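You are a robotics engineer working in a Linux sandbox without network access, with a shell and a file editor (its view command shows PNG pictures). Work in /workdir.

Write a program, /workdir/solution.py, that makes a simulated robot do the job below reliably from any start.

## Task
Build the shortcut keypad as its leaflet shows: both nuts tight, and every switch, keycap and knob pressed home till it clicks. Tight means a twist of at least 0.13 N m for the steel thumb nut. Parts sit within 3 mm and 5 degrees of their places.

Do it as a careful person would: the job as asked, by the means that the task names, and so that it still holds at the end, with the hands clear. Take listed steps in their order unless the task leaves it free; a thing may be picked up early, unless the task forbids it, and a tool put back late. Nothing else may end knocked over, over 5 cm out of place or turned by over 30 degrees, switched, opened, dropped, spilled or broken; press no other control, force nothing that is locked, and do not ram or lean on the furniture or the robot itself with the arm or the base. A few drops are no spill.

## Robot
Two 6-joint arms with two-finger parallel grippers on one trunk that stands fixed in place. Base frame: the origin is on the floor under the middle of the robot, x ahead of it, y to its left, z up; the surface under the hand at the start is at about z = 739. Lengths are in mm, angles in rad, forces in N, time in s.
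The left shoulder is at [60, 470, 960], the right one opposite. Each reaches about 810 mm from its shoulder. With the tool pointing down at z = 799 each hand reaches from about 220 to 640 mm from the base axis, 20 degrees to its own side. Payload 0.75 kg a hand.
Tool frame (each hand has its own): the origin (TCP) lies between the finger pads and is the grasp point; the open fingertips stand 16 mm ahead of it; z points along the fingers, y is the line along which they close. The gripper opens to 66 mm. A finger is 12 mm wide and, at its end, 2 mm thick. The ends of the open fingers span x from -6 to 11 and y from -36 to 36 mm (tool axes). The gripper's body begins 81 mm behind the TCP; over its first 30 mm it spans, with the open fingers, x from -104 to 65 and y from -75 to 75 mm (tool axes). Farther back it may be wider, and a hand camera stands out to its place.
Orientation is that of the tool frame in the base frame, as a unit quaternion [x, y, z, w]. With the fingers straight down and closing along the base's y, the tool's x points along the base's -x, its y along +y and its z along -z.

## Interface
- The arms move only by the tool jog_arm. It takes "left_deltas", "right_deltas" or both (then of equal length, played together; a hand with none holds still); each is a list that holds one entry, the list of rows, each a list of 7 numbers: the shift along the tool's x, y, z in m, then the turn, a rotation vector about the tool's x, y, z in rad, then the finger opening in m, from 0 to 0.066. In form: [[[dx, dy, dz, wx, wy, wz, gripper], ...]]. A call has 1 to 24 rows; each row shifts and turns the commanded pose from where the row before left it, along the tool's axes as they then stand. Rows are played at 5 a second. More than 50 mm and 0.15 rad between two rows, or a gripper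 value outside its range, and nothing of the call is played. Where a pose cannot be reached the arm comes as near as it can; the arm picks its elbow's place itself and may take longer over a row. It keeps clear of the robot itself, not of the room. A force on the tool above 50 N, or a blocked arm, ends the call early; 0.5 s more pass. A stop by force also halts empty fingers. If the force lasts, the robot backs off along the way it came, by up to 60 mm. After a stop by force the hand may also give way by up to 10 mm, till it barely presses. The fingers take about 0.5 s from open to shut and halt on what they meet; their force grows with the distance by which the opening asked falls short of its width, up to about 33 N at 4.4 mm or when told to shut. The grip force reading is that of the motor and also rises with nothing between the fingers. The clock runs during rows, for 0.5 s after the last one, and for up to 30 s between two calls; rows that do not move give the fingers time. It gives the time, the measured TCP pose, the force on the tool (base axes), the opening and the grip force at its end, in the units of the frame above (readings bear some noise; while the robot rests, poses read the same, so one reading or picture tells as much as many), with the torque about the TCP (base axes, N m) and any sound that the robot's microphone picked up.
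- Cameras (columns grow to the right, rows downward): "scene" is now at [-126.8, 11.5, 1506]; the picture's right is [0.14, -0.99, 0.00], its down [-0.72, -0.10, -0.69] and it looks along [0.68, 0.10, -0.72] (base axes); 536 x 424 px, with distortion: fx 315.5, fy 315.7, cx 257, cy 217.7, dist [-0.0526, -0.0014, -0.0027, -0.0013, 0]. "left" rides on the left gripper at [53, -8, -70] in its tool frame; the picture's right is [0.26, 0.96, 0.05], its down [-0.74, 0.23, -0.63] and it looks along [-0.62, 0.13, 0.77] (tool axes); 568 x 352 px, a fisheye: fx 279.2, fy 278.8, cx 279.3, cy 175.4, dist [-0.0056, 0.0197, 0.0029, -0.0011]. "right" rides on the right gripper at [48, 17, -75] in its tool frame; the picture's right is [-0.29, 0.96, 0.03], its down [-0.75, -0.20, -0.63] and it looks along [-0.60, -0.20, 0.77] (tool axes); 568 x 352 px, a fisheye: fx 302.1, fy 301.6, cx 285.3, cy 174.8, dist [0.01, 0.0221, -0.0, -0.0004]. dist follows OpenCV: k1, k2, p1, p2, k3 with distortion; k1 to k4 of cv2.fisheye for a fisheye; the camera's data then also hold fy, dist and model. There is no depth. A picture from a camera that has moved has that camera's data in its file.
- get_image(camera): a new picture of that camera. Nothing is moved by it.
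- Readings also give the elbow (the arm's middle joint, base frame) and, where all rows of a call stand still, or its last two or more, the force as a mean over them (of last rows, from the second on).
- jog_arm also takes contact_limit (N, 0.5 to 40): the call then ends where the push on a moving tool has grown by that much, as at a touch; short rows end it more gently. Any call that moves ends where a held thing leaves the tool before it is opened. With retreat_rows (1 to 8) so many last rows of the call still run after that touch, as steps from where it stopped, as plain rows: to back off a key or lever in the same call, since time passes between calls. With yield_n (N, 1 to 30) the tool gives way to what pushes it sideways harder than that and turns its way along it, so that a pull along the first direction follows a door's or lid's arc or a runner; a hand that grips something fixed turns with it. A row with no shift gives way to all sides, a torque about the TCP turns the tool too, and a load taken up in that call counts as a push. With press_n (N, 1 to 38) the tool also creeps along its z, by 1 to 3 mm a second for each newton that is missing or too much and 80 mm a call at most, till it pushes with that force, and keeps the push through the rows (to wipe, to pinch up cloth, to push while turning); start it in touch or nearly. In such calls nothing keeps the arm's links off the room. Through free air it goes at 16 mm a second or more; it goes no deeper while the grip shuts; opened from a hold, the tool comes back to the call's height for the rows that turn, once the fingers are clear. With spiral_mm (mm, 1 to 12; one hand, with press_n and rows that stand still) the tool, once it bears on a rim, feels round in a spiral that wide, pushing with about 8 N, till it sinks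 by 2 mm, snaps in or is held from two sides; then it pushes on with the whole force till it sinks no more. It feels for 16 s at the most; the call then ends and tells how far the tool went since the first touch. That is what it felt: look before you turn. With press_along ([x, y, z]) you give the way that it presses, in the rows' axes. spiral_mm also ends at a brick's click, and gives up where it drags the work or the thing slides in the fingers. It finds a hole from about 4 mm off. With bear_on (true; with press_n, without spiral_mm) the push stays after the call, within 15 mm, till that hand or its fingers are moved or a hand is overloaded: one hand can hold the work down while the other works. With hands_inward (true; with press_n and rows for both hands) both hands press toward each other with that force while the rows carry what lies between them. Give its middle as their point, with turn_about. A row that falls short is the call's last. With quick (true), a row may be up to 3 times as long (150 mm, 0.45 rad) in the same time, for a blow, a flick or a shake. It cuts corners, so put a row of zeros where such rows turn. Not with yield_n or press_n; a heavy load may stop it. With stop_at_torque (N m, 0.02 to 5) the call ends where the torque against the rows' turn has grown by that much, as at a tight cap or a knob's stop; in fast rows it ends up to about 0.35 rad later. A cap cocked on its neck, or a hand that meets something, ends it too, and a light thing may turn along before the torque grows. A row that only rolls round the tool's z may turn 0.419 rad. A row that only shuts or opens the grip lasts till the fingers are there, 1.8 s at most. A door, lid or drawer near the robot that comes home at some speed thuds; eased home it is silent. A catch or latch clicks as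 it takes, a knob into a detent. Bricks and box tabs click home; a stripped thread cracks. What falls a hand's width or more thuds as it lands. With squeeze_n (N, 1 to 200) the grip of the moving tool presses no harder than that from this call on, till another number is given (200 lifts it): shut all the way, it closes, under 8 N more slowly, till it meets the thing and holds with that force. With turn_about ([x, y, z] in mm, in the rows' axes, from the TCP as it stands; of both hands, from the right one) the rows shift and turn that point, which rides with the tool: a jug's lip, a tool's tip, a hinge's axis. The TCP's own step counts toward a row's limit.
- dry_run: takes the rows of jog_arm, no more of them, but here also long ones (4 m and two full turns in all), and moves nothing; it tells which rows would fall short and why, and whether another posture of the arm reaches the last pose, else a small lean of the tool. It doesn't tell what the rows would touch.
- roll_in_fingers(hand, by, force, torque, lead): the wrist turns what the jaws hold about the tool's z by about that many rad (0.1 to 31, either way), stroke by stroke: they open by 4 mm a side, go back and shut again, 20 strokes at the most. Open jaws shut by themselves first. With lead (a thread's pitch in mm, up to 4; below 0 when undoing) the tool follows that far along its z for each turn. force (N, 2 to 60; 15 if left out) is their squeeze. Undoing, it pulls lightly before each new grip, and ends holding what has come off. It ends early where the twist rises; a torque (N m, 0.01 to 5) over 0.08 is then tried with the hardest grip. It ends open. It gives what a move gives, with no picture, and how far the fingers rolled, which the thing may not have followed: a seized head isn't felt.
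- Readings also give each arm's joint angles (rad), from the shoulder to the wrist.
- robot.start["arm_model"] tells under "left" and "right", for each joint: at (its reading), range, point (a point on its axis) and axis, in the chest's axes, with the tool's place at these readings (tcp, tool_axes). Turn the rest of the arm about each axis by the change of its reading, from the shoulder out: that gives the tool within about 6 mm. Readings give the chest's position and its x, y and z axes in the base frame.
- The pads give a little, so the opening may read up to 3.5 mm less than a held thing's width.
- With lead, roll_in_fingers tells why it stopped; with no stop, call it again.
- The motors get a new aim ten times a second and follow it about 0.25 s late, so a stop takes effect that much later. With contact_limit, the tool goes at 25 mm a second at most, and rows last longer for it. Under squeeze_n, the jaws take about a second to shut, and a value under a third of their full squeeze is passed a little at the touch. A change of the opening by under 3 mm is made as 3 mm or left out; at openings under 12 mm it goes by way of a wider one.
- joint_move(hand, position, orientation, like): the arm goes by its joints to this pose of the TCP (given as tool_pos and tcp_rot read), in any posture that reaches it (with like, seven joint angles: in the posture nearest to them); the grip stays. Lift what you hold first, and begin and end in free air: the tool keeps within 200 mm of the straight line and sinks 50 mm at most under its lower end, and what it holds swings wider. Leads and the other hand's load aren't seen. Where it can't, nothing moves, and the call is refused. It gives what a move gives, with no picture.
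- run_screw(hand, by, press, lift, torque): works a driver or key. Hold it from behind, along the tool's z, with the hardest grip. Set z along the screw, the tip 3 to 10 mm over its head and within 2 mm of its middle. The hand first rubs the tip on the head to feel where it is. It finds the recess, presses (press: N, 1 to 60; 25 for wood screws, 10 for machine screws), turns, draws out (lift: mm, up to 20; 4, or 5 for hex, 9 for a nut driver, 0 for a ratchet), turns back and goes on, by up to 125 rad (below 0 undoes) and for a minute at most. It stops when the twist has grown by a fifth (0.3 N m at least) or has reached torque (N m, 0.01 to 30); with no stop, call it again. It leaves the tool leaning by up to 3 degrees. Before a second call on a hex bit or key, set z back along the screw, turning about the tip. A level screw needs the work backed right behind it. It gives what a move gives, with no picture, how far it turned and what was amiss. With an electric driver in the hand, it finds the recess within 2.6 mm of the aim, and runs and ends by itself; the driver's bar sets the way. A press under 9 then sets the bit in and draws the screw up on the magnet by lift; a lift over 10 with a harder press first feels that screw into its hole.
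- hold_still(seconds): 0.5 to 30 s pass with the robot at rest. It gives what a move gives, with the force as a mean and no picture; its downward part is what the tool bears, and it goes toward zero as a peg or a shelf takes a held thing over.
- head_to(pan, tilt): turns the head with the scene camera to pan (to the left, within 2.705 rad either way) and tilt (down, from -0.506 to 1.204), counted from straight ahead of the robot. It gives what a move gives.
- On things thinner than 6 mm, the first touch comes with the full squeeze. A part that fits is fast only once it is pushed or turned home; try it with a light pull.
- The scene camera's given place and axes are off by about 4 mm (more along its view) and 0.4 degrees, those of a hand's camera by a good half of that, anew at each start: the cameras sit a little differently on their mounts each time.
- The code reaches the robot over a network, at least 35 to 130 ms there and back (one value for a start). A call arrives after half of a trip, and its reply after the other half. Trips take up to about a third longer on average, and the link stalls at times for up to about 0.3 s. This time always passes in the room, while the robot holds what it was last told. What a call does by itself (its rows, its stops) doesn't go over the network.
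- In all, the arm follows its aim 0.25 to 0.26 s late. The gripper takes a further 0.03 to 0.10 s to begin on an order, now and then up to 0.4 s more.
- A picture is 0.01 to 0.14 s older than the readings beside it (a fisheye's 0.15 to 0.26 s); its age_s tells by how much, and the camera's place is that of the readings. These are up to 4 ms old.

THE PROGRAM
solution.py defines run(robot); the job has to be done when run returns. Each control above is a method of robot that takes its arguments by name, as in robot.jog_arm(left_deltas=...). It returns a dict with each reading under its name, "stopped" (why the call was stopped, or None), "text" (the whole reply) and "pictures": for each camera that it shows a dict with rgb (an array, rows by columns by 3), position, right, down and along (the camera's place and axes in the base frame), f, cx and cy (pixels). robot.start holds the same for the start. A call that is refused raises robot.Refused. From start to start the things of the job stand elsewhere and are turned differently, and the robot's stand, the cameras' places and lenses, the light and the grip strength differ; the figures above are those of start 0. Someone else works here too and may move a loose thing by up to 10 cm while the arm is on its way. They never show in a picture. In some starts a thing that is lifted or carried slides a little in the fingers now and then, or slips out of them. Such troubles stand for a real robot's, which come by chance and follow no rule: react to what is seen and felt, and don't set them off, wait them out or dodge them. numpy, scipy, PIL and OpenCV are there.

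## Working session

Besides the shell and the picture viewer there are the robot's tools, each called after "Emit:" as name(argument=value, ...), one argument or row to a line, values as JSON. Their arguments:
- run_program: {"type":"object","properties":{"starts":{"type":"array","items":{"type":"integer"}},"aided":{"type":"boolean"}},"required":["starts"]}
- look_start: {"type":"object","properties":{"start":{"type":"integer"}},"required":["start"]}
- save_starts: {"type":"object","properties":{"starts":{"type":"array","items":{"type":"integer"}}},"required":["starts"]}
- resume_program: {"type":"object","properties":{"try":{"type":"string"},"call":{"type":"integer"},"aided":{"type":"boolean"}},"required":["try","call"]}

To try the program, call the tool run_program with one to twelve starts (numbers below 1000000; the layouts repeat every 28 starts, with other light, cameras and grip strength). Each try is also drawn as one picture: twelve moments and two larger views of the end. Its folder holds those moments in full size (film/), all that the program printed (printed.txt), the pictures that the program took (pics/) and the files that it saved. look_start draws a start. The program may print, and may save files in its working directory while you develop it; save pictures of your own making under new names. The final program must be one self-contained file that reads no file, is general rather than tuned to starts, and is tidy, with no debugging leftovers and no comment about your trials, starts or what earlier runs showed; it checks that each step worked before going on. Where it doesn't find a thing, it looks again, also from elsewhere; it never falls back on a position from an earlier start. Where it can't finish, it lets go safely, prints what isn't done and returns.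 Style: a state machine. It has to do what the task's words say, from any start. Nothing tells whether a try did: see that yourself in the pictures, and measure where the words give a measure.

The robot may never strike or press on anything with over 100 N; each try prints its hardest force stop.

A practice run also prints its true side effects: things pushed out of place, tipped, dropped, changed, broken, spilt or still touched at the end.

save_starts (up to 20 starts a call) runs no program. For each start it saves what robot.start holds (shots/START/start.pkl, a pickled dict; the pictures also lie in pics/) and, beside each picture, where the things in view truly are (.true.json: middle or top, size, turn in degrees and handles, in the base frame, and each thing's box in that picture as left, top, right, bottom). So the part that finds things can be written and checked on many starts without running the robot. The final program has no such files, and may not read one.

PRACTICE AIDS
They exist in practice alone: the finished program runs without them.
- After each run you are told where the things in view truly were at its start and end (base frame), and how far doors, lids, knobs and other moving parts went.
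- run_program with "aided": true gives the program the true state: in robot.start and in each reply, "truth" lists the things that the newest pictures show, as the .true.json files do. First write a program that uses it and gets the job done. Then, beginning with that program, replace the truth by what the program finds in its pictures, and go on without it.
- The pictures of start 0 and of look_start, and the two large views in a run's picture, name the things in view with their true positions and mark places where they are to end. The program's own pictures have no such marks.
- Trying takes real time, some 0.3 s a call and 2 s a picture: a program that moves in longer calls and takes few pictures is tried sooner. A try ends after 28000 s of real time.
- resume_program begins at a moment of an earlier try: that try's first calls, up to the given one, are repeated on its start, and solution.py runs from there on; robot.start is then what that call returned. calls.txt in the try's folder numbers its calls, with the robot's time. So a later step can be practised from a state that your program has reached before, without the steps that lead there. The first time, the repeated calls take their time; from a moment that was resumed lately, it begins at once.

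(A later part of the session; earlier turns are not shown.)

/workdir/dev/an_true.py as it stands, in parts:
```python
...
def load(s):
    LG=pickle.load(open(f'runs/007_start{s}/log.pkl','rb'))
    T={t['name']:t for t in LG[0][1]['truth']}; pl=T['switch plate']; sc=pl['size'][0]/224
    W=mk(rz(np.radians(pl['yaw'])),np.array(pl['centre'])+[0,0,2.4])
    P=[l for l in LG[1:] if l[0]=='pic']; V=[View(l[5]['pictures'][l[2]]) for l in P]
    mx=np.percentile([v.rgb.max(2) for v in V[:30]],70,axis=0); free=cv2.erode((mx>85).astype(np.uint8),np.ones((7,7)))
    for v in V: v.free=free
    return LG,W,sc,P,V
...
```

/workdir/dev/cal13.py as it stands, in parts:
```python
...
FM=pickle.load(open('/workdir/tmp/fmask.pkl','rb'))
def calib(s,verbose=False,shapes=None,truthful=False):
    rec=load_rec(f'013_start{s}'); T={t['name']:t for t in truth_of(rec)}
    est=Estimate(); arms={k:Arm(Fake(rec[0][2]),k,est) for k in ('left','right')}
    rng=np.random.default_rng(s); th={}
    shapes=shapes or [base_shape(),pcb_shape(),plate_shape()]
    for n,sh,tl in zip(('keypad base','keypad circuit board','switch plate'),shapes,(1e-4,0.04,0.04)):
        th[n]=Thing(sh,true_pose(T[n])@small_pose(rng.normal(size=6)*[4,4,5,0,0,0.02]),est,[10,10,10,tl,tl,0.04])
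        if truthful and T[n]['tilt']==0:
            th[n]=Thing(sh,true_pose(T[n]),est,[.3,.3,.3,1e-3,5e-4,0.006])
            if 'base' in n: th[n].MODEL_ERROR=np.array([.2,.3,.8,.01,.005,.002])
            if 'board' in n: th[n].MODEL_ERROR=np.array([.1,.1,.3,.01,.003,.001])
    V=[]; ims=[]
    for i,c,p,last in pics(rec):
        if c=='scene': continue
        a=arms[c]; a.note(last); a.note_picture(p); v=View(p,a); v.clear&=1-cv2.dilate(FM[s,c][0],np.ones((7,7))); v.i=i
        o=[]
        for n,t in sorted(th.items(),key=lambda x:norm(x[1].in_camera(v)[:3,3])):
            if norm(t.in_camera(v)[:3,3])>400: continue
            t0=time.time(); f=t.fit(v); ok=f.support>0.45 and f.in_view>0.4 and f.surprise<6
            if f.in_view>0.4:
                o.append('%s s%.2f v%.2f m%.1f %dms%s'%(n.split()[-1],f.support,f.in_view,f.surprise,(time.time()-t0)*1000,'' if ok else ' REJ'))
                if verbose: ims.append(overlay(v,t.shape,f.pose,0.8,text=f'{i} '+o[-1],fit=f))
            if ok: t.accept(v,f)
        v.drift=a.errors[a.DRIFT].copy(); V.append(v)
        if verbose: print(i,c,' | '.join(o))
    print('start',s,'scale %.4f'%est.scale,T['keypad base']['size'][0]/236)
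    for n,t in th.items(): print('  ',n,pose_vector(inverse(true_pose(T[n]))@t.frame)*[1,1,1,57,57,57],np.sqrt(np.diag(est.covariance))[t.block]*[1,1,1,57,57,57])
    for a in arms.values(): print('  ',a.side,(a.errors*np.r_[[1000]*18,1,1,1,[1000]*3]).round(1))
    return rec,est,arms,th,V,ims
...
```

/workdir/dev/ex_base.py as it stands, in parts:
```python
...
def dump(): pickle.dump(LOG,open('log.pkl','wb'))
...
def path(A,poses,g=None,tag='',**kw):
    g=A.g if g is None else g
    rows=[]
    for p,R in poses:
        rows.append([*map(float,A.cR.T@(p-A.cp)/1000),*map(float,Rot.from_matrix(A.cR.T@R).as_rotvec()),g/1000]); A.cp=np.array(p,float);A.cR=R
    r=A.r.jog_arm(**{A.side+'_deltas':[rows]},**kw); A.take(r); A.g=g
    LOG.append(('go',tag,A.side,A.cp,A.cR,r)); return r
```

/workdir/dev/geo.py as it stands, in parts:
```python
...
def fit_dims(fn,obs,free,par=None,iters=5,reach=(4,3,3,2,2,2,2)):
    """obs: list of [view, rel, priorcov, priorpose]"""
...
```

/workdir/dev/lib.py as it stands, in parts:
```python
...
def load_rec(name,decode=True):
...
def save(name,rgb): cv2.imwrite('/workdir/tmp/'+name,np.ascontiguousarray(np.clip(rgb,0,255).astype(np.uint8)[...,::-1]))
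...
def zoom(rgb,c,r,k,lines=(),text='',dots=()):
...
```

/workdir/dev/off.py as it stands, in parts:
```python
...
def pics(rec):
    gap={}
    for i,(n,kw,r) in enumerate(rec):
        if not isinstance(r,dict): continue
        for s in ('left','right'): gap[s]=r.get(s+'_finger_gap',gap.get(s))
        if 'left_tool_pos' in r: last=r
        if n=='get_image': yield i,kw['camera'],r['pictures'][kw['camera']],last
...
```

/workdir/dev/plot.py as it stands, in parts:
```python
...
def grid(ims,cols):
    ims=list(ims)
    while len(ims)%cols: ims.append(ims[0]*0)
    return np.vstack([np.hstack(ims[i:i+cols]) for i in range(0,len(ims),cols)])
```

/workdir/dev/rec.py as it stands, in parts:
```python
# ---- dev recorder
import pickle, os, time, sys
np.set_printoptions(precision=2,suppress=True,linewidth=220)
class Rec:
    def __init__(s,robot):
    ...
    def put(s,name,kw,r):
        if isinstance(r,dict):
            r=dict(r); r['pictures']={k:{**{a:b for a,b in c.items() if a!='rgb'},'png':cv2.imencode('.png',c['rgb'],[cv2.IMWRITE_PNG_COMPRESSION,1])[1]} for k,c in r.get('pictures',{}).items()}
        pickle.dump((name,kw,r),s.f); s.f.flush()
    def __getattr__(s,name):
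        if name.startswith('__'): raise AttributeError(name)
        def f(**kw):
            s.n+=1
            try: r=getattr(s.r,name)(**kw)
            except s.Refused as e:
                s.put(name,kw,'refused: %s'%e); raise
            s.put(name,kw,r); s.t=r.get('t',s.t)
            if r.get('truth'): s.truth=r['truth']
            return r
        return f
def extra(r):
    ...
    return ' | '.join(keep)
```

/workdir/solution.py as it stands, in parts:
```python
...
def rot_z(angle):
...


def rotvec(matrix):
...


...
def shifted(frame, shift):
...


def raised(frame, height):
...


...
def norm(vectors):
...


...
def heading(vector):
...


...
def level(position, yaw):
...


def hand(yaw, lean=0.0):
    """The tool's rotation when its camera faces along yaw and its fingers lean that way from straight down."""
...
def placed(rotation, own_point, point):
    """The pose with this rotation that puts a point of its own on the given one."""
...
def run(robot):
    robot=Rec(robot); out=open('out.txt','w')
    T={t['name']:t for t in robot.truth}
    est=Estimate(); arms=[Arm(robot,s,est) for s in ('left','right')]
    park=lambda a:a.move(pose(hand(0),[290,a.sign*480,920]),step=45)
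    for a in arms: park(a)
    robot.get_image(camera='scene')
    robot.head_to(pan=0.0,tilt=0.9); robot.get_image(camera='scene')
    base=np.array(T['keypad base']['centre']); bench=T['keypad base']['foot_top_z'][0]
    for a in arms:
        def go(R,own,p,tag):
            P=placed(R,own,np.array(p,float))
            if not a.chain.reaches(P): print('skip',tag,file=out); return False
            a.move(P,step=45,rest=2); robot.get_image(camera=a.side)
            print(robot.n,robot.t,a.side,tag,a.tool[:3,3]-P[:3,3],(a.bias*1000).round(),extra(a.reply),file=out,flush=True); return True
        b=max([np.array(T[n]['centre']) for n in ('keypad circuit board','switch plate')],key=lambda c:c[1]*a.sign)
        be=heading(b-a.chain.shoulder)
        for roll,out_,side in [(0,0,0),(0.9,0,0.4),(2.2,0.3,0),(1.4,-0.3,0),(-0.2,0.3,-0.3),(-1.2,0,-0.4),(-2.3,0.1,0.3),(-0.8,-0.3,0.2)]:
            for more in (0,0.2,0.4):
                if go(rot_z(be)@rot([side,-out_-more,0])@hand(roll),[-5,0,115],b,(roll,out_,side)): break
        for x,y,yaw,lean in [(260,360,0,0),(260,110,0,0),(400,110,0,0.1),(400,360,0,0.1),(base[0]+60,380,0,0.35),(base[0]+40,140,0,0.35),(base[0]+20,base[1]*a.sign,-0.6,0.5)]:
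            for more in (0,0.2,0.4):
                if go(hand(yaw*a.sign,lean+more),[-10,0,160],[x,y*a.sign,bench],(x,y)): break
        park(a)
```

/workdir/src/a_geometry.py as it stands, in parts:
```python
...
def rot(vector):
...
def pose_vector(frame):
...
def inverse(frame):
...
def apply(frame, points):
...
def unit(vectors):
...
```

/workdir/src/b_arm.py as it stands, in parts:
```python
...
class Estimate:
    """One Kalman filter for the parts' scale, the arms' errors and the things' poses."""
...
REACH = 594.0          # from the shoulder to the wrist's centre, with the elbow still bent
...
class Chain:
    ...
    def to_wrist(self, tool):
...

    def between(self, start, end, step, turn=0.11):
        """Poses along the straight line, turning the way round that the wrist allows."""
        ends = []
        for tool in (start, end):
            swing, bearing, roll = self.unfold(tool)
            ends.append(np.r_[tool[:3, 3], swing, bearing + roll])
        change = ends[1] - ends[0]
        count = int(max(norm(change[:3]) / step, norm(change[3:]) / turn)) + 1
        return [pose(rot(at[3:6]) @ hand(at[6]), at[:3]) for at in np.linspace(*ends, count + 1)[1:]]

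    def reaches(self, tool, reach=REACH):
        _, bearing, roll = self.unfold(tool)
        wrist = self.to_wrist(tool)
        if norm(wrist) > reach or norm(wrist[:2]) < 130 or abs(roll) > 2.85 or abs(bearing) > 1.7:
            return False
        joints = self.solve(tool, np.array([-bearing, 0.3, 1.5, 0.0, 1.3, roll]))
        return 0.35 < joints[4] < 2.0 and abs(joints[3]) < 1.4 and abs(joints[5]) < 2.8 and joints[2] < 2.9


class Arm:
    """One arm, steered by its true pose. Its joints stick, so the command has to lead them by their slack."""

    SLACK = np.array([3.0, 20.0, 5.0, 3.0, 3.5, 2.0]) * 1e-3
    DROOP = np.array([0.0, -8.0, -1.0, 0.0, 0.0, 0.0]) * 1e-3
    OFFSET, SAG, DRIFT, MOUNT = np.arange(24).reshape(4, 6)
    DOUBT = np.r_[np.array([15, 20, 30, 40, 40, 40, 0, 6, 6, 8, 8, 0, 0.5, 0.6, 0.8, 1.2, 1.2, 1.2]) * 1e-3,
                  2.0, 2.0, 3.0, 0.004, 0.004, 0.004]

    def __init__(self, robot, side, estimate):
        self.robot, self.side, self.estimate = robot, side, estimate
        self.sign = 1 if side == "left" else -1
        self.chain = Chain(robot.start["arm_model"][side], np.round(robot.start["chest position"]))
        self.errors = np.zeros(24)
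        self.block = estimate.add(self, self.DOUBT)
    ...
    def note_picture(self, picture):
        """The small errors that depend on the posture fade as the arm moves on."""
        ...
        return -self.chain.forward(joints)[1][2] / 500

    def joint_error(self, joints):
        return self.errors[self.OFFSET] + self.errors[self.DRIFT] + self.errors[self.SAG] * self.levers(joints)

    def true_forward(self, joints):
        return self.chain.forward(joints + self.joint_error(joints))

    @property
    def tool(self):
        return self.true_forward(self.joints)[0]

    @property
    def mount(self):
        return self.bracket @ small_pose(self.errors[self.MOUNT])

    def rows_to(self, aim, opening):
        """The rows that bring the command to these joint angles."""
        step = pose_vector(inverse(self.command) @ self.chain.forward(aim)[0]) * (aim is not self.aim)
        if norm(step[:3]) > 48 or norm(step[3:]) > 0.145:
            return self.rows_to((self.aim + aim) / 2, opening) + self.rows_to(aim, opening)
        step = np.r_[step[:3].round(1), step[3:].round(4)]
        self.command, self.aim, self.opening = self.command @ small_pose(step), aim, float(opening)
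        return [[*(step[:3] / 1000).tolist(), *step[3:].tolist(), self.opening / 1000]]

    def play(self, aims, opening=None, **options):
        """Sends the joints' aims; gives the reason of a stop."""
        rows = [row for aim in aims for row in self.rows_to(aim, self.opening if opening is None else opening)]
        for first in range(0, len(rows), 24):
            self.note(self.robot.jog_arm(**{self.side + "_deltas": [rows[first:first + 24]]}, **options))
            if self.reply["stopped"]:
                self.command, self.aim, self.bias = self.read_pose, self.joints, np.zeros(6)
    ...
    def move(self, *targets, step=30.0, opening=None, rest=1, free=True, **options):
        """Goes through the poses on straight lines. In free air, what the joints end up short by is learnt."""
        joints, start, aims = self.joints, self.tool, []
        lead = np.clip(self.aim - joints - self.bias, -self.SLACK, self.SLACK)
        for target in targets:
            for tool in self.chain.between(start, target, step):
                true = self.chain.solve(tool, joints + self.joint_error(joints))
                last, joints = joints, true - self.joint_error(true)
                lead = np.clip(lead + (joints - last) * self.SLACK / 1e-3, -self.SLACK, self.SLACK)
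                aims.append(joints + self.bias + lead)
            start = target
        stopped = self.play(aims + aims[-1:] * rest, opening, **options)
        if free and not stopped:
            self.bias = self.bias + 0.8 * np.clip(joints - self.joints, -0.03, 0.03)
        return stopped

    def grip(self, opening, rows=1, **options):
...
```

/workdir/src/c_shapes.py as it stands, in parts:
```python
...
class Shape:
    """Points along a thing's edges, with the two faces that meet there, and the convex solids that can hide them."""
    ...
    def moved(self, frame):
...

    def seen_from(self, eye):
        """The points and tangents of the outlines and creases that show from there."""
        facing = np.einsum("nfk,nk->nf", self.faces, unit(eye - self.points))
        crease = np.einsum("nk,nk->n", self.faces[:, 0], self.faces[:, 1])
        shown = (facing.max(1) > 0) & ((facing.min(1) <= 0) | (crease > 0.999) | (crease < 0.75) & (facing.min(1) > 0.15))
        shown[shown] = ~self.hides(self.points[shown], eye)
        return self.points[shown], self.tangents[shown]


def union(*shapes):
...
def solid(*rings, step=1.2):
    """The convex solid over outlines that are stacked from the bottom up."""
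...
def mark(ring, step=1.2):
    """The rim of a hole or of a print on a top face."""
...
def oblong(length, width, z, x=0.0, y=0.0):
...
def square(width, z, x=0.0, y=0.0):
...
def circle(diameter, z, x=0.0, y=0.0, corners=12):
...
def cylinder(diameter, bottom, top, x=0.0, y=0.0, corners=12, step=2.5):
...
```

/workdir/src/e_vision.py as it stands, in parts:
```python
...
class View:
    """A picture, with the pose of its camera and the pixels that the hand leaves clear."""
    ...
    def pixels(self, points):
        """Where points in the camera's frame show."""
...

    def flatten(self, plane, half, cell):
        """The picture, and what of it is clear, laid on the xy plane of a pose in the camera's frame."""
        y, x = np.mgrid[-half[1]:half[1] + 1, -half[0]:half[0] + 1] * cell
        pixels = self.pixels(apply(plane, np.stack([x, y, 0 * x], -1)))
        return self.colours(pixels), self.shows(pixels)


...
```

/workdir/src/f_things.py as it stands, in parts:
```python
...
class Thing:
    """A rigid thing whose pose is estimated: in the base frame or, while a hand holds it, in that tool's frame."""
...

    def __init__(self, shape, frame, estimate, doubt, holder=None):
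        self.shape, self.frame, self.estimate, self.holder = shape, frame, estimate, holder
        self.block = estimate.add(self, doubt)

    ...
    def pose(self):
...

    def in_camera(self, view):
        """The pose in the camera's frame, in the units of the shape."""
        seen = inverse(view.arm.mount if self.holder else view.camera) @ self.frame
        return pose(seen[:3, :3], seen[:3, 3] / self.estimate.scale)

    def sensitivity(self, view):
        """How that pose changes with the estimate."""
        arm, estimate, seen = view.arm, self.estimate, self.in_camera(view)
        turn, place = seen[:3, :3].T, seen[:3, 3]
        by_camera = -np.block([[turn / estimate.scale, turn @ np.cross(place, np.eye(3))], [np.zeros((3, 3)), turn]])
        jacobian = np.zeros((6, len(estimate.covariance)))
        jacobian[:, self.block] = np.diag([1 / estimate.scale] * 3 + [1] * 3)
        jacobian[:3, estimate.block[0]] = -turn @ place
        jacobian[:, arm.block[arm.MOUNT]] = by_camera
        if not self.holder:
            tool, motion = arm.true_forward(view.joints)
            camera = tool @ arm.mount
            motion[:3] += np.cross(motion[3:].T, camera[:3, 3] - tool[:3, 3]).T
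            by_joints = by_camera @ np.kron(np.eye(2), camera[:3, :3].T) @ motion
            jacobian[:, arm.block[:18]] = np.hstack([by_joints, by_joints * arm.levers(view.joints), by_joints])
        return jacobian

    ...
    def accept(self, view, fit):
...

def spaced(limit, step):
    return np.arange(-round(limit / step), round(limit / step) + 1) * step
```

View /workdir/tmp/m.png

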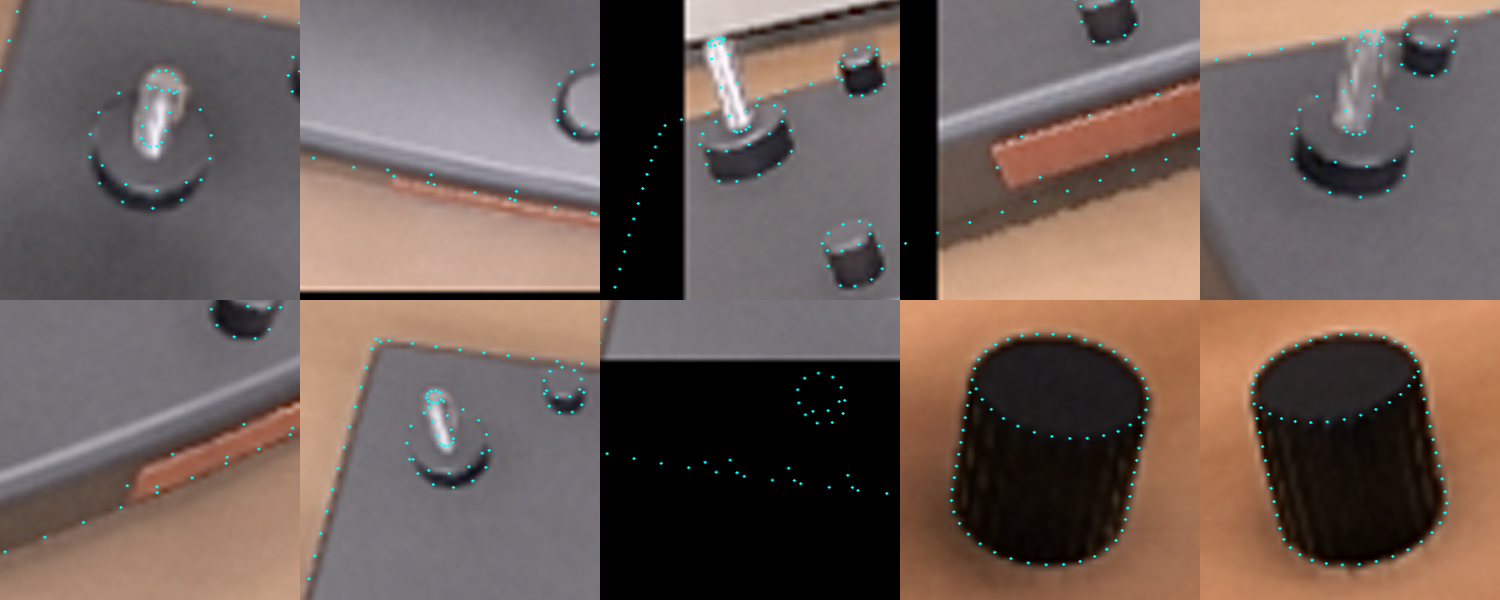

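```bash
cd /workdir && sed -i 's/def base_shape(L=236,W=68,T=12,.*/def base_shape(L=235.6,W=67.6,T=14,c=2.4,B=0,sx=100,sy=12,cd=12,cz=18,sd=3.4,sz=29.7,px1=12,px2=84,py1=-25,py2=25,pd=5.9,pz=18,ol=200,oz=7,oh=5.2):/' dev/shapes0.py && cat >> dev/shapes0.py <<'E'
def finger_shape(gap=66,zt=16,xa=-3,xb=8.5,y0=0.5,t=1.5,xa2=-11,xb2=16,y1=2,y2=22,xo2=16,xa3=-20,y3=4):
    out=[]
    for s in (1,-1):
        ring=lambda xa,xb,xo,yi,yo,z:np.array([[xb,gap/2+yi,z],[xo,gap/2+yo,z],[xa,gap/2+yo,z],[xa,gap/2+yi,z]])[::s]*[1,s,1]
        sh=solid(ring(xa2,xb2,xb2,y1,y2,-14),ring(xa,xb,xb,y0,y0+t,zt),step=1.5)
        keep=sh.points[:,2]>-13.5
        out.append(Shape(sh.points[keep],sh.tangents[keep],sh.faces[keep],sh.solids))
    return union(*out)
E
cat > tmp/a.py <<'E'
exec(open('dev/geo.py').read())
O=[]
for s in (0,3,5,12,20):
    rec,est,arms,th,V,_=calib(s,truthful=True)
    for side,a in arms.items():
        v=[v for v in V if v.arm is a][0]; p=dict(v.lens); p['rgb']=FM[s,side][1]; v=View(p,a); rel=inverse(a.mount)
        O.append([v,rel,np.diag([.7,.7,1,.002,.002,.004])**2,rel])
pickle.dump([(o[0].lens,o[1]) for o in O],open('tmp/fviews.pkl','wb'))
def only_outline(self,eye):
    facing=np.einsum("nfk,nk->nf",self.faces,unit(eye-self.points)); shown=(facing.max(1)>0)&(facing.min(1)<=0)
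    return self.points[shown],self.tangents[shown]
Shape.seen_from=only_outline
for o in O: o[2]=o[2]*0.01
par=fit_dims(finger_shape,O,'xa xb y0 xa2 xb2 y1 y2'.split(),iters=12,reach=(30,30,25,20,15,12,10,8,6,4,3))
for o in O: o[2]=o[2]*100
par=fit_dims(finger_shape,O,'zt xa xb y0 t xa2 xb2 y1 y2'.split(),par,iters=10,reach=(4,3,3,2))
P=finger_shape(**par)
for o in O: print(pose_vector(inverse(o[3])@o[1])*[1,1,1,1000,1000,1000])
ims=[]
for v,rel,_,_ in O[:5]:
    for c in ([5,-38,5],[5,38,5]): ims.append(zoom(255*(v.lens['rgb']/255)**0.6,v.pixels(apply(rel,c)),75,2,dots=[(v.pixels(apply(rel,P.seen_from(inverse(rel)[:3,3])[0])),(0,255,255))]))
save('m.png',grid(ims,5))
E
python3 tmp/a.py | grep -v "^   [ks]"
```

```text
start 0 scale 0.9586 0.9576271186440678
   left [ 10.2 -15.6  28.8  -9.6 -48.6 -48.7   0.    1.9  -5.5  10.4   1.1   0.   -0.5  -0.1   0.1  -1.2   0.4  -0.2   0.1   1.3  -2.2  -2.2   3.5   3.6]
   right [  8.6  -1.2   6.9 -13.7 -23.8 -30.4   0.   -1.3   0.4  -5.    3.7   0.   -0.5  -0.3  -0.   -0.7   0.6   0.   -0.8  -0.1  -4.7  -2.7  -0.4  -0.4]
start 3 scale 0.9384 0.940677966101695
   left [-40.  -18.   11.6 106.1  -1.4   7.8   0.   12.4  -4.6  -1.   -3.2   0.    0.1  -0.2   0.1   0.    0.2  -0.2  -0.3   0.5   1.9  -3.1  -2.8  -3.2]
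   right [ 11.3   5.2  -4.2 -38.7   4.8  31.2   0.   -3.1   2.6  -2.7   1.8   0.    0.1   0.2   0.3  -0.    0.1  -0.2  -2.6   1.1   2.5   1.2   0.7   1.5]
start 5 scale 0.9810 0.9830508474576272
   left [-14.7 -10.6  12.2  41.2 -10.  -27.4   0.    2.5  -2.4   1.8   1.5   0.   -0.2  -0.2  -0.    0.    0.2   0.3  -0.    4.1  -4.    3.2   1.9   1.6]
   right [ 21.4  -1.1  10.5 -42.1 -33.8 -49.7   0.    0.9  -4.8  -0.4   1.2   0.   -0.6  -0.5  -0.2  -1.6   0.7  -0.2   1.8  -0.4   1.4  -3.8   3.1   1. ]
start 12 scale 0.9273 0.9279661016949152
   left [-1.  -0.  -5.2  5.7  5.6 60.6  0.  -1.3  1.   2.2  4.1  0.  -0.2 -0.   0.  -0.4  0.2  0.   1.7  0.8 -1.3 -3.3  2.5  0.5]
   right [-25.1 -12.9   4.5  57.7  20.2 -14.4   0.    4.5  -0.2   5.   -0.7   0.    0.2  -0.    0.3   0.2   0.3  -0.2   1.   -1.2  -0.5  -1.4   0.9   0.3]
start 20 scale 0.9440 0.9491525423728814
   left [-18.2 -39.4  36.7  86.1 -53.3   6.5   0.   15.3  -7.1  24.3  -0.5   0.   -0.7  -0.    0.6  -1.    1.2   0.6   0.3   3.    3.3  -4.   -3.8  -2.7]
   right [  4.6  -4.9   7.6   9.4 -29.3  56.1   0.    5.6  -5.3   0.1  -1.2   0.   -0.8  -0.5  -0.1  -1.7   0.9   0.1   0.8  -2.4  -3.   -6.5   0.8   1.1]
10 views support 0.58 xa=-1.45(0.07) xb=8.45(0.03) y0=0.18(0.03) xa2=-10.39(0.15) xb2=14.09(0.10) y1=2.15(0.07) y2=16.00(0.27)
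10 views support 0.98 zt=15.64(0.58) xa=-1.14(0.35) xb=8.78(0.29) y0=-0.04(0.21) t=1.58(0.13) xa2=-11.41(0.54) xb2=14.83(0.21) y1=2.71(0.26) y2=14.28(0.55)
[-0.01  0.14 -0.75  0.58 -0.07 -1.71]
[ 0.17  0.12 -1.45  0.25 -0.01 -0.2 ]
[-0.41  0.38  0.12 -0.21 -0.36  2.02]
[-0.28  0.85  0.68 -0.06  0.24 -1.37]
[-0.23  0.13  0.06 -0.81  0.38  6.49]
[ 0.57  0.54 -0.87 -0.14 -0.14  1.23]
[ 0.48  0.36  1.6  -0.06 -0.25 -1.43]
[-0.01 -0.13  1.07  0.48  0.21 -3.31]
[ 0.13  0.73  0.38 -0.06 -0.03  0.93]
[ 0.45  0.11 -0.39 -0.42  0.19  1.85]
```

View /workdir/tmp/m.png

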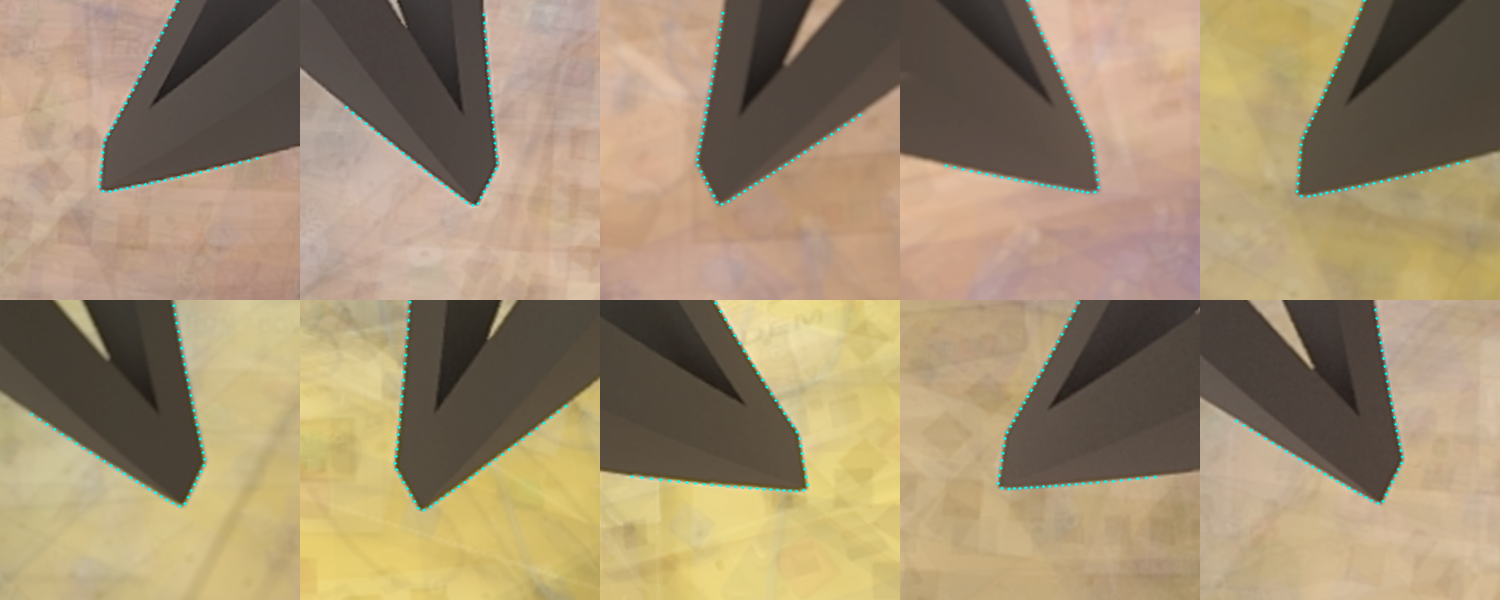

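```bash
cd /workdir
cat > src/d_parts.py <<'E'
# ---------------------------------------------------------------- the kit, at its nominal size

STUDS = np.array([[x, 12.0] for x in (-100, 100)])
SHAFTS = np.array([[x, 16.0] for x in (-36, 36)])
KEYS = np.array([[x, -16.0] for x in range(-72, 73, 24)])
PLATE_TOP = 24.6


def base_shape():
    rounding = ((3.5, 0), (1.3, 0.65), (0, 1.75), (0, 12.25), (1.3, 13.35), (3.5, 14))
    return union(solid(*(oblong(235.6 - inset, 67.6 - inset, z) for inset, z in rounding), step=4),
                 mark(oblong(200, 5.2, 34, y=7), 8).moved(pose(rot([np.pi / 2, 0, 0]))),
                 *(union(cylinder(12, 14, 18, *at, step=5), cylinder(3.4, 18, 29.7, *at, 9, 6)) for at in STUDS),
                 *(cylinder(5.9, 14, 18, x, y, 9, 5) for x in (-84, -12, 12, 84) for y in (-25, 25)))


def circuit_board_shape():
    encoder = union(solid(square(10.8, 1.6), square(10.8, 6.2), step=4), cylinder(8.8, 6.2, 9.3, corners=9, step=4),
                    cylinder(4.8, 9.3, 20.9, corners=9, step=3))
    return union(solid(oblong(224, 58.1, 0.4), oblong(224, 58.1, 1.6), step=4), *(encoder.at(*at, 0) for at in SHAFTS),
                 *(mark(circle(3.7, 1.6, *at, 8), 3) for at in (*KEYS, *STUDS)))


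def plate_shape():
    return union(solid(oblong(224, 58.1, 0), oblong(224, 58.1, 5), step=5),
                 *(mark(square(13.8, 5, *at), 3.5) for at in KEYS), *(mark(square(12.8, 5, *at), 3.5) for at in SHAFTS),
                 *(mark(circle(3.7, 5, *at, 8), 3) for at in STUDS))


def switch_shape():
    return union(solid(square(13.7, 3.9), square(13.7, 7.8), step=1.6), solid(square(15.65, 7.8), square(11.9, 14.3)),
                 solid(square(5.6, 14.3), square(5.6, 17.6)), mark(circle(2.4, 17.6, corners=8)))


def keycap_shape():
    return solid(square(18.1, 0), square(18.1, 1.8), square(14.85, 9.5))


def nut_shape():
    return union(cylinder(15, 0, 9.9, corners=32, step=2.5), mark(circle(3.9, 9.9, corners=16)))


def knob_shape():
    return solid(circle(17.1, 0, corners=32), circle(16.2, 15, corners=32), step=1.5)


PINCH = np.array([3.8, 0.0, 15.7])     # midway between the fingertips, in the tool's frame


def finger_pair(gap, *sections):
    """Two mirrored solids over cross sections (z, x from, x to, y from, y to), y counted from the pad."""
    return union(*(solid(*(oblong(x1 - x0, y1 - y0, z, (x0 + x1) / 2, side * (gap + y0 + y1) / 2)
                           for z, x0, x1, y0, y1 in sections), step=1.5) for side in (-1, 1)))


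FINGERTIP = ((-14, -11.4, 14.8, 2.7, 14.3), (15.7, -1.1, 8.8, 0, 1.6))
FINGER_SHANK = ((-62, -28, 25, 6, 36), (-14, -11.4, 14.8, 2.7, 14.3))
FINGER_ROOT = ((-75, -30, 21, 12, 46), (-42, -20, 21, 12, 46), (-30, -15, 19, 12, 36))


E
cat > tmp/a.py <<'E'
exec(open('dev/off.py').read())
L=pickle.load(open('tmp/fviews.pkl','rb')); ims=[]
items=[(p,rel,66) for p,rel in L[:3]]
for i,c,p,last in pics(load_rec('012_start0')):
    if i in (6,31): items.append((p,L[0][1],last['left_finger_gap']))
for p,rel,g in items:
    v=View(p); im=(255*(p['rgb']/255)**0.6).astype(np.uint8)
    for sec,col in ((FINGERTIP,(0,255,255)),(FINGER_SHANK,(0,255,0)),(FINGER_ROOT,(255,0,0))):
        for P in np.split(finger_pair(g,*sec).points,2):
            cv2.polylines(im,[cv2.convexHull(v.pixels(apply(rel,P)).round().astype(np.int32))],True,col)
    ims.append(im[::-1,::-1])
save('m.png',grid(ims,3))
E
python3 tmp/a.py
```

```text
(no output)
```

View /workdir/tmp/m.png

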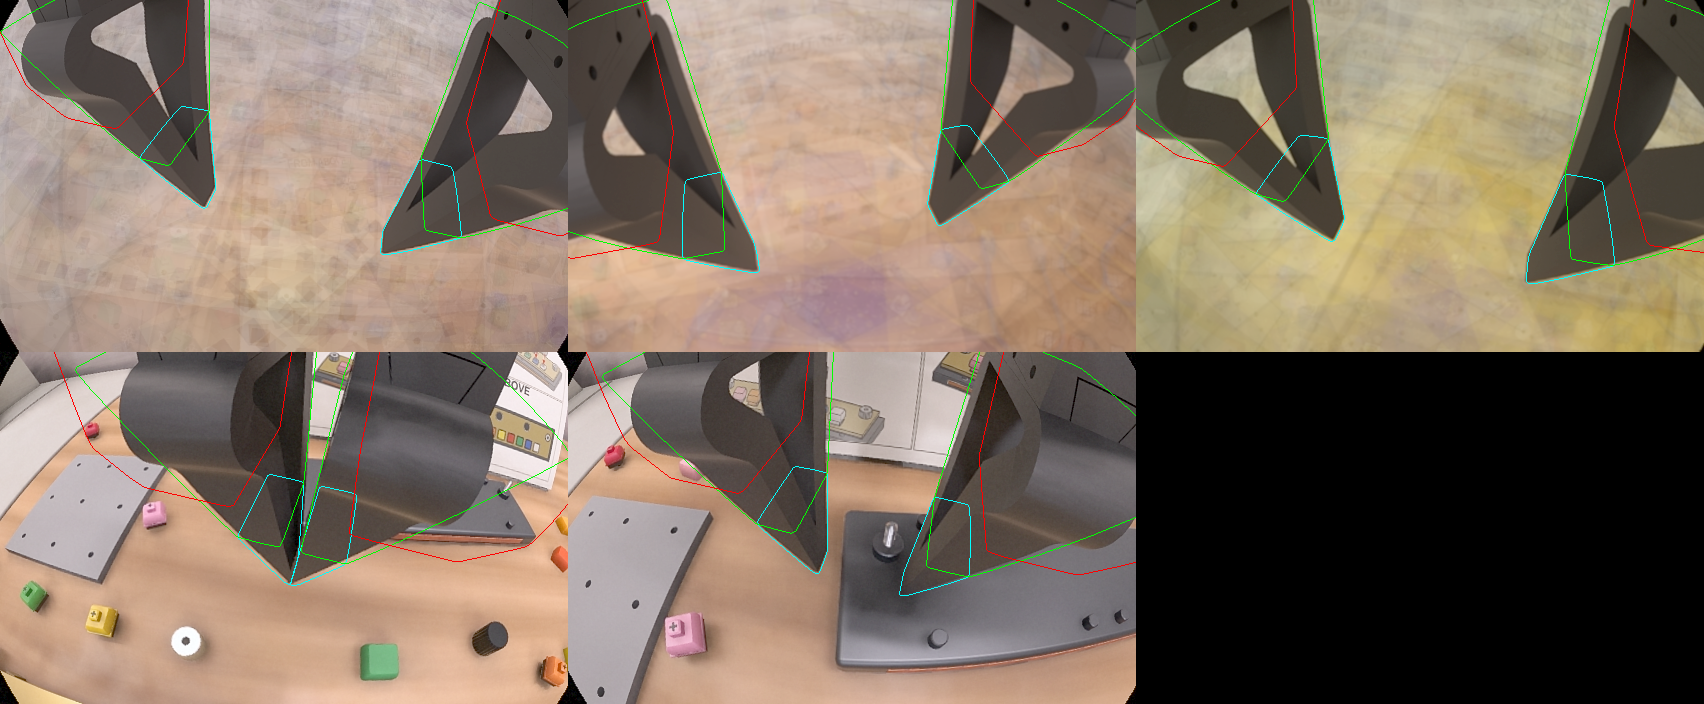

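```bash
cd /workdir && python3 - <<'E'
s=open('src/d_parts.py').read()
s=s.replace("FINGER_ROOT = ((-75, -30, 21, 12, 46), (-42, -20, 21, 12, 46), (-30, -15, 19, 12, 36))","FINGER_ROOT = ((-75, -30, 21, 12, 42), (-46, -20, 21, 12, 40), (-34, -15, 18, 12, 33))")
open('src/d_parts.py','w').write(s)

s=open('src/f_things.py').read()
s=s.replace('''    def __init__(self, shape, frame, estimate, doubt, holder=None):
        self.shape, self.frame, self.estimate, self.holder = shape, frame, estimate, holder
''','''    def __init__(self, shape, frame, estimate, doubt, holder=None, of_kit=True):
        self.shape, self.frame, self.estimate, self.holder, self.of_kit = shape, frame, estimate, holder, of_kit
''')
s=s.replace('''    def in_camera(self''','''    @property
    def scale(self):
        return self.estimate.scale if self.of_kit else 1.0

    def at(self, x, y, z=0.0):
        """The pose of a point of the shape."""
        return self.pose @ pose(position=np.array([x, y, z]) * self.scale)

    def relocate(self, frame, doubt, holder=None):
        self.frame, self.holder = frame, holder
        self.estimate.loosen(self.block, doubt, 0.0)

    def loosen(self, doubt):
        self.estimate.loosen(self.block, doubt)

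    def in_camera(self''')
s=s.replace("seen[:3, 3] / self.estimate.scale","seen[:3, 3] / self.scale").replace("turn / estimate.scale","turn / self.scale").replace("[1 / estimate.scale]","[1 / self.scale]").replace("= -turn @ place","= -turn @ place * self.of_kit")
s=s.replace('''

def spaced(''','''
    def track(self, view, support=0.45, in_view=0.25):
        """Takes the picture in if it shows the thing plainly, about where it is expected."""
        fit = self.fit(view)
        seen = fit.support > support and fit.in_view > in_view and fit.surprise < 6
        if seen:
            self.accept(view, fit)
        return seen


def spaced(''')
open('src/f_things.py','w').write(s)

s=open('src/e_vision.py').read()
s=s.replace('''    def flatten(''','''    def cover(self, points, margin=2):
        """Marks what lies behind the convex hull of points in the camera's frame as hidden."""
        hull = cv2.convexHull(self.pixels(points).round().astype(np.int32))
        cv2.fillConvexPoly(self.clear, hull, 0)
        cv2.polylines(self.clear, [hull], True, 0, 2 * margin - 1)

    def flatten(''')
open('src/e_vision.py','w').write(s)

s=open('src/b_arm.py').read()
s=s.replace('''        count = int(max(norm(change[:3]) / step, norm(change[3:]) / turn)) + 1
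        return [pose(rot(at[3:6]) @ hand(at[6]), at[:3]) for at in np.linspace(*ends, count + 1)[1:]]
''','''        length, left, stride = max(norm(change[:3]), 250 * norm(change[3:]), 1e-6), [0.0], 1.5 if ease else step
        while left[-1] + 1.2 * min(stride, step) < length:
            left.append(left[-1] + min(stride, step))
            stride *= 2.4
        return [pose(rot(at[3:6]) @ hand(at[6]), at[:3]) for at in ends[1] - np.outer(left[::-1], change / length)]
''').replace("def between(self, start, end, step, turn=0.11):","def between(self, start, end, step, ease=False):")
s=s.replace("self.chain.between(start, target, step)","self.chain.between(start, target, step, target is targets[-1])")
s=s.replace("np.array([15, 20, 30, 40, 40, 40, 0, 6, 6, 8, 8, 0, 0.5, 0.6, 0.8, 1.2, 1.2, 1.2])","np.array([20, 20, 20, 50, 35, 45, 0, 10, 6, 12, 6, 0, 0.6, 0.6, 0.8, 1.5, 1.2, 1.2])")
s=s.replace('''    def reaches(self''','''    def pulled_in(self, tool):
        """The pose, shifted level toward the shoulder if it is too far out."""
        wrist = self.to_wrist(tool)
        excess = norm(wrist[:2]) - np.sqrt((REACH + 3) ** 2 - wrist[2] ** 2)
        return shifted(tool, -unit(wrist * [1, 1, 0]) * max(excess, 0))

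    def reaches(self''')
open('src/b_arm.py','w').write(s)
E
cat > src/g_cell.py <<'E'
# ---------------------------------------------------------------- the workplace

class Cell:
    """The robot and what it knows of its workplace."""

    CRUISE = 72.0      # the fingertips' height over the bench on their way

    def __init__(self, robot):
        self.robot = robot
        self.estimate = Estimate()
        self.arms = [Arm(robot, side, self.estimate) for side in ("left", "right")]
        self.keypad = self.circuit_board = self.plate = None

    @property
    def bench(self):
        return self.keypad.frame[2, 3]

    def look(self, arm, at_fingers=False):
        picture = self.robot.get_image(camera=arm.side)["pictures"][arm.side]
        arm.note_picture(picture)
        view = View(picture, arm)
        if at_fingers:
            tips = finger_pair(arm.gap, FINGERTIP).outline_from(arm.mount[:3, 3], FINGERTIP[0][0] + 0.5)
            Thing(tips, pose(), self.estimate, [0.15, 0.15, 0.3, 0.002, 0.002, 0.002], arm, False).track(view)
        for sections in (FINGERTIP, FINGER_SHANK, FINGER_ROOT):
            for points in np.split(finger_pair(arm.gap, *sections).points, 2):
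                view.cover(apply(inverse(arm.mount), points))
        return view

    def cruising(self, arm, tool):
        return arm.chain.pulled_in(raised(tool, max(0.0, self.bench + self.CRUISE - apply(tool, PINCH)[2])))

    def travel(self, arm, target, **options):
        for other in self.arms:
            if other is not arm:
                self.park(other)
        return arm.move(self.cruising(arm, arm.tool), self.cruising(arm, target), target, **options)

    def park(self, arm):
        home = pose(hand(0.0), [300, arm.sign * 470, 900])
        if norm(arm.tool[:3, 3] - home[:3, 3]) > 60:
            arm.move(arm.chain.pulled_in(raised(arm.tool, max(0.0, 860 - arm.tool[2, 3]))), home, step=40)


E
python3 - <<'E'
s=open('/workdir/src/c_shapes.py').read()
s=s.replace('''    def seen_from(self, eye):
        """The points and tangents of the outlines and creases that show from there."""
        facing = np.einsum("nfk,nk->nf", self.faces, unit(eye - self.points))
''','''    def facing(self, eye):
        return np.einsum("nfk,nk->nf", self.faces, unit(eye - self.points))

    def outline_from(self, eye, lowest):
        kept = (self.facing(eye).prod(1) < 0) & (self.points[:, 2] > lowest)
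        return Shape(self.points[kept], self.tangents[kept], self.faces[kept])

    def seen_from(self, eye):
        """The points and tangents of the outlines and creases that show from there."""
        facing = self.facing(eye)
''')
open('/workdir/src/c_shapes.py','w').write(s)
E
cat > dev/harness.py <<'E'
# ---- dev harness (after rec.py)
OUT=None; ROBOT=None; NPIC=[0]
def log(*a):
    print(ROBOT.n,'t%.0f'%ROBOT.t,*a,file=OUT,flush=True)
class _P(pickle.Pickler):
    def persistent_id(s,o):
        if o is ROBOT: return ('robot',)
        if isinstance(o,type) and globals().get(o.__name__) is o and o.__module__==Rec.__module__: return ('g',o.__name__)
        return None
class _U(pickle.Unpickler):
    def persistent_load(s,p): return ROBOT if p[0]=='robot' else globals()[p[1]]
def save_state(obj,tag=''):
    with open('state_%d.pkl'%ROBOT.n,'wb') as f: _P(f).dump(obj)
    log('STATE',tag)
def load_state(run,call):
    ROBOT.n=call
    obj=_U(open(f'/workdir/runs/{run}/state_{call}.pkl','rb')).load()
    return obj
def begin(robot):
    global OUT,ROBOT
    OUT=open('out.txt','w'); ROBOT=Rec(robot); os.makedirs('dbg',exist_ok=True); return ROBOT
DEG=np.array([1,1,1,57.3,57.3,57.3])
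def tru(name,near=None):
    c=[t for t in ROBOT.truth if name in t['name']]
    if near is not None: c.sort(key=lambda t:norm(np.array(t['centre'])-near))
    return c[0] if c else None
def true_pose(t): return level([*t['centre'][:2],t['foot_top_z'][0]],np.radians(t['yaw']))
def brief(t): return t and (t['centre'],t['yaw'],t['tilt'],t['foot_top_z'])
_fit=Thing.fit
def _logged_fit(self,view,*a,**k):
    f=_fit(self,view,*a,**k)
    if f.support>0:
        log('   fit',getattr(self,'name','?'),'s%.2f v%.2f m%.1f'%(f.support,f.in_view,f.surprise),f.change*DEG)
        ROBOT.put('fit',{'n':ROBOT.n,'name':getattr(self,'name','?'),'s':f.support},(view.pixels(apply(f.pose,f.points)).astype(np.float32),f.hits.astype(np.float32)))
    return f
Thing.fit=_logged_fit
E
python3 - <<'E'
s=open('/workdir/dev/rec.py').read()
s=s.replace("            r=dict(r); r['pictures']","            r=dict(r); r['n']=s.n; r['pictures']")
s=s.replace("            if r.get('truth'): s.truth=r['truth']\n","            if r.get('truth'): s.truth=r['truth']\n            if name!='get_image' and extra(r) and globals().get('OUT'): log('   >>',extra(r))\n")
open('/workdir/dev/rec.py','w').write(s)
E
cat > dev/show.py <<'E'
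# usage: show.py run cols scale [crop x,y,r] n1 n2 ... | a-b  : pictures by call number with fits drawn
import sys; sys.path.insert(0,'/workdir/dev')
from lib import *
run,cols,k=sys.argv[1],int(sys.argv[2]),float(sys.argv[3]); args=sys.argv[4:]; crop=None; plain='plain' in args; args=[a for a in args if a!='plain']
if ',' in args[0]: crop=list(map(float,args.pop(0).split(',')))
want=set()
for a in args: want|=set(range(int(a.split('-')[0]),int(a.split('-')[-1])+1))
P={};F={}
for name,kw,r in load_rec(run,False):
    if name=='get_image' and r['n'] in want: P[r['n']]=(kw['camera'],cv2.imdecode(r['pictures'][kw['camera']]['png'],1))
    if name=='fit' and kw['n'] in want and not plain: F.setdefault(kw['n'],[]).append((kw,r))
ims=[]
for n,(cam,rgb) in sorted(P.items()):
    dots=[]
    for kw,(u,h) in F.get(n,[]): dots+=[(u[h>0.4],(0,255,0)),(u[h<=0.4],(255,0,0))]
    if cam=='scene': rgb=cv2.resize(rgb,(568,449))[50:402][::-1,::-1]; dots=[]
    c,r=((284,176),(284,176)) if crop is None else ((568-crop[0],352-crop[1]),(crop[2],crop[-1]))
    ims.append(zoom(rgb,c,r,k,text=f'{n} {cam} '+' '.join('%s %.2f'%(kw['name'],kw['s']) for kw,_ in F.get(n,[])),dots=dots))
save('m.png',grid(ims,cols)); print(sorted(P))
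E
cat > dev/mk.sh <<'E'
#!/bin/bash
cd /workdir; cat src/*.py dev/rec.py dev/harness.py "$@" > solution.py; python3 -m py_compile solution.py
E
chmod +x dev/mk.sh
cat > dev/exlib.py <<'E'
def setup(robot):
    c=Cell(robot); T={t['name']:t for t in robot.truth}; c.T0=list(robot.truth)
    def mk(n,sh,tl):
        t=Thing(sh,true_pose(T[n]),c.estimate,[5,5,5,tl,tl,0.03]); t.name=n.split()[-1]; return t
    c.keypad=mk('keypad base',base_shape(),1e-4); c.circuit_board=mk('keypad circuit board',circuit_board_shape(),0.04); c.plate=mk('switch plate',plate_shape(),0.04)
    big=[c.keypad,c.circuit_board,c.plate]
    for a in c.arms[::-1]:
        b=min(big[1:],key=lambda t:norm(t.pose[:3,3]-a.chain.shoulder))
        for k,(t,roll,out_,side) in enumerate([(b,0,0,0),(b,0.9,0,0.4),(b,2.2,0.3,0),(b,1.2,-0.3,0),(b,-1.2,0,-0.4),(b,-2.3,0.1,0.3),(c.keypad,-0.7,0.2,0),(c.keypad,0.7,0.3,0)]):
            p=t.pose[:3,3]; be=heading(p-a.chain.shoulder)
            P=a.chain.pulled_in(placed(rot_z(be)@rot([side,-out_,0])@hand(roll),[-30,0,120],p))
            if not a.chain.reaches(P,600): log('skip'); continue
            c.travel(a,P,step=35); log('view',k,a.tool[:3,3]-P[:3,3],(a.bias*1000).round())
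            v=c.look(a,k<2)
            for t in sorted(big,key=lambda t:norm(t.in_camera(v)[:3,3])):
                if norm(t.in_camera(v)[:3,3])<380: t.track(v,0.45,0.4)
    log('scale',c.estimate.scale)
    for t,n in zip(big,('base','board','plate')): log(n,pose_vector(inverse(true_pose([x for x in c.T0 if n in x['name']][0]))@t.pose)*DEG)
    return c
def err(a,P): return np.r_[apply(a.tool,PINCH)-apply(P,PINCH),rotvec(a.tool[:3,:3]@P[:3,:3].T)*57.3]
def fine(a,P,tol=0.5,n=6,ztol=1.5):
    for i in range(n):
        a.move(P,step=8); e=err(a,P); log('  fine',i,e,(a.bias*1000).round())
        if norm(e[:2])<tol and abs(e[2])<ztol: break
def take(a,t):
    t.relocate(inverse(a.tool)@t.pose,[1.5,1.5,1,0.03,0.03,0.03],a)
E
cat > dev/ex8.py <<'E'
def run(robot):
    robot=begin(robot); c=setup(robot); save_state(c,'calibrated')
    a=c.arms[0]; b=c.circuit_board; k=c.keypad
    G=lambda:placed(b.pose[:3,:3]@hand(np.pi/2),PINCH,b.at(-36,16,2.0)[:3,3])
    c.travel(a,raised(G(),30),opening=30); b.track(c.look(a))
    fine(a,raised(G(),7),0.8); b.track(c.look(a))
    a.move(raised(G(),-1),step=3,free=False); log('down',err(a,G()),a.force)
    a.grip(0); log('gap',a.gap,err(a,G())); take(a,b); b.track(c.look(a))
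    a.move(raised(a.tool,40),step=10); b.loosen([.5,.5,.5,.02,.02,.01]); b.track(c.look(a)); log(brief(tru('board')),a.force)
    S=lambda:k.at(0,0,18)@inverse(b.frame)
    c.travel(a,S()@inverse(inverse(b.frame))@pose(position=[0,-50,35])@inverse(b.frame))
    def see():
        v=c.look(a); b.loosen([.1,.1,.1,.003,.003,.001]); b.track(v); v.cover(apply(b.in_camera(v),b.shape.points)); k.track(v,0.4,0.15)
    see(); save_state(c,'pcb held')
    def holes(): return np.array([apply(inverse(k.pose),b.at(*s)[:3,3])-np.r_[s,18]*k.scale for s in STUDS]).ravel()
    a.move(raised(S(),25),step=15); log(holes()); see()
    fine(a,raised(S(),15),0.4); log(holes()); see(); log(holes())
    for h in (11,7,3,-1):
        a.move(raised(S(),h),step=2,free=False); log('h',h,holes(),a.force); b.loosen([.5,.5,.5,.02,.02,.01]); see(); log(holes(),brief(tru('board')),brief(tru('base')))
    a.grip(25); a.move(raised(a.tool,60),step=10); c.look(a); log(brief(tru('board')),brief(tru('base')))
    save_state(c,'pcb on')
E
dev/mk.sh dev/exlib.py dev/ex8.py
```

```text
(no output)
```

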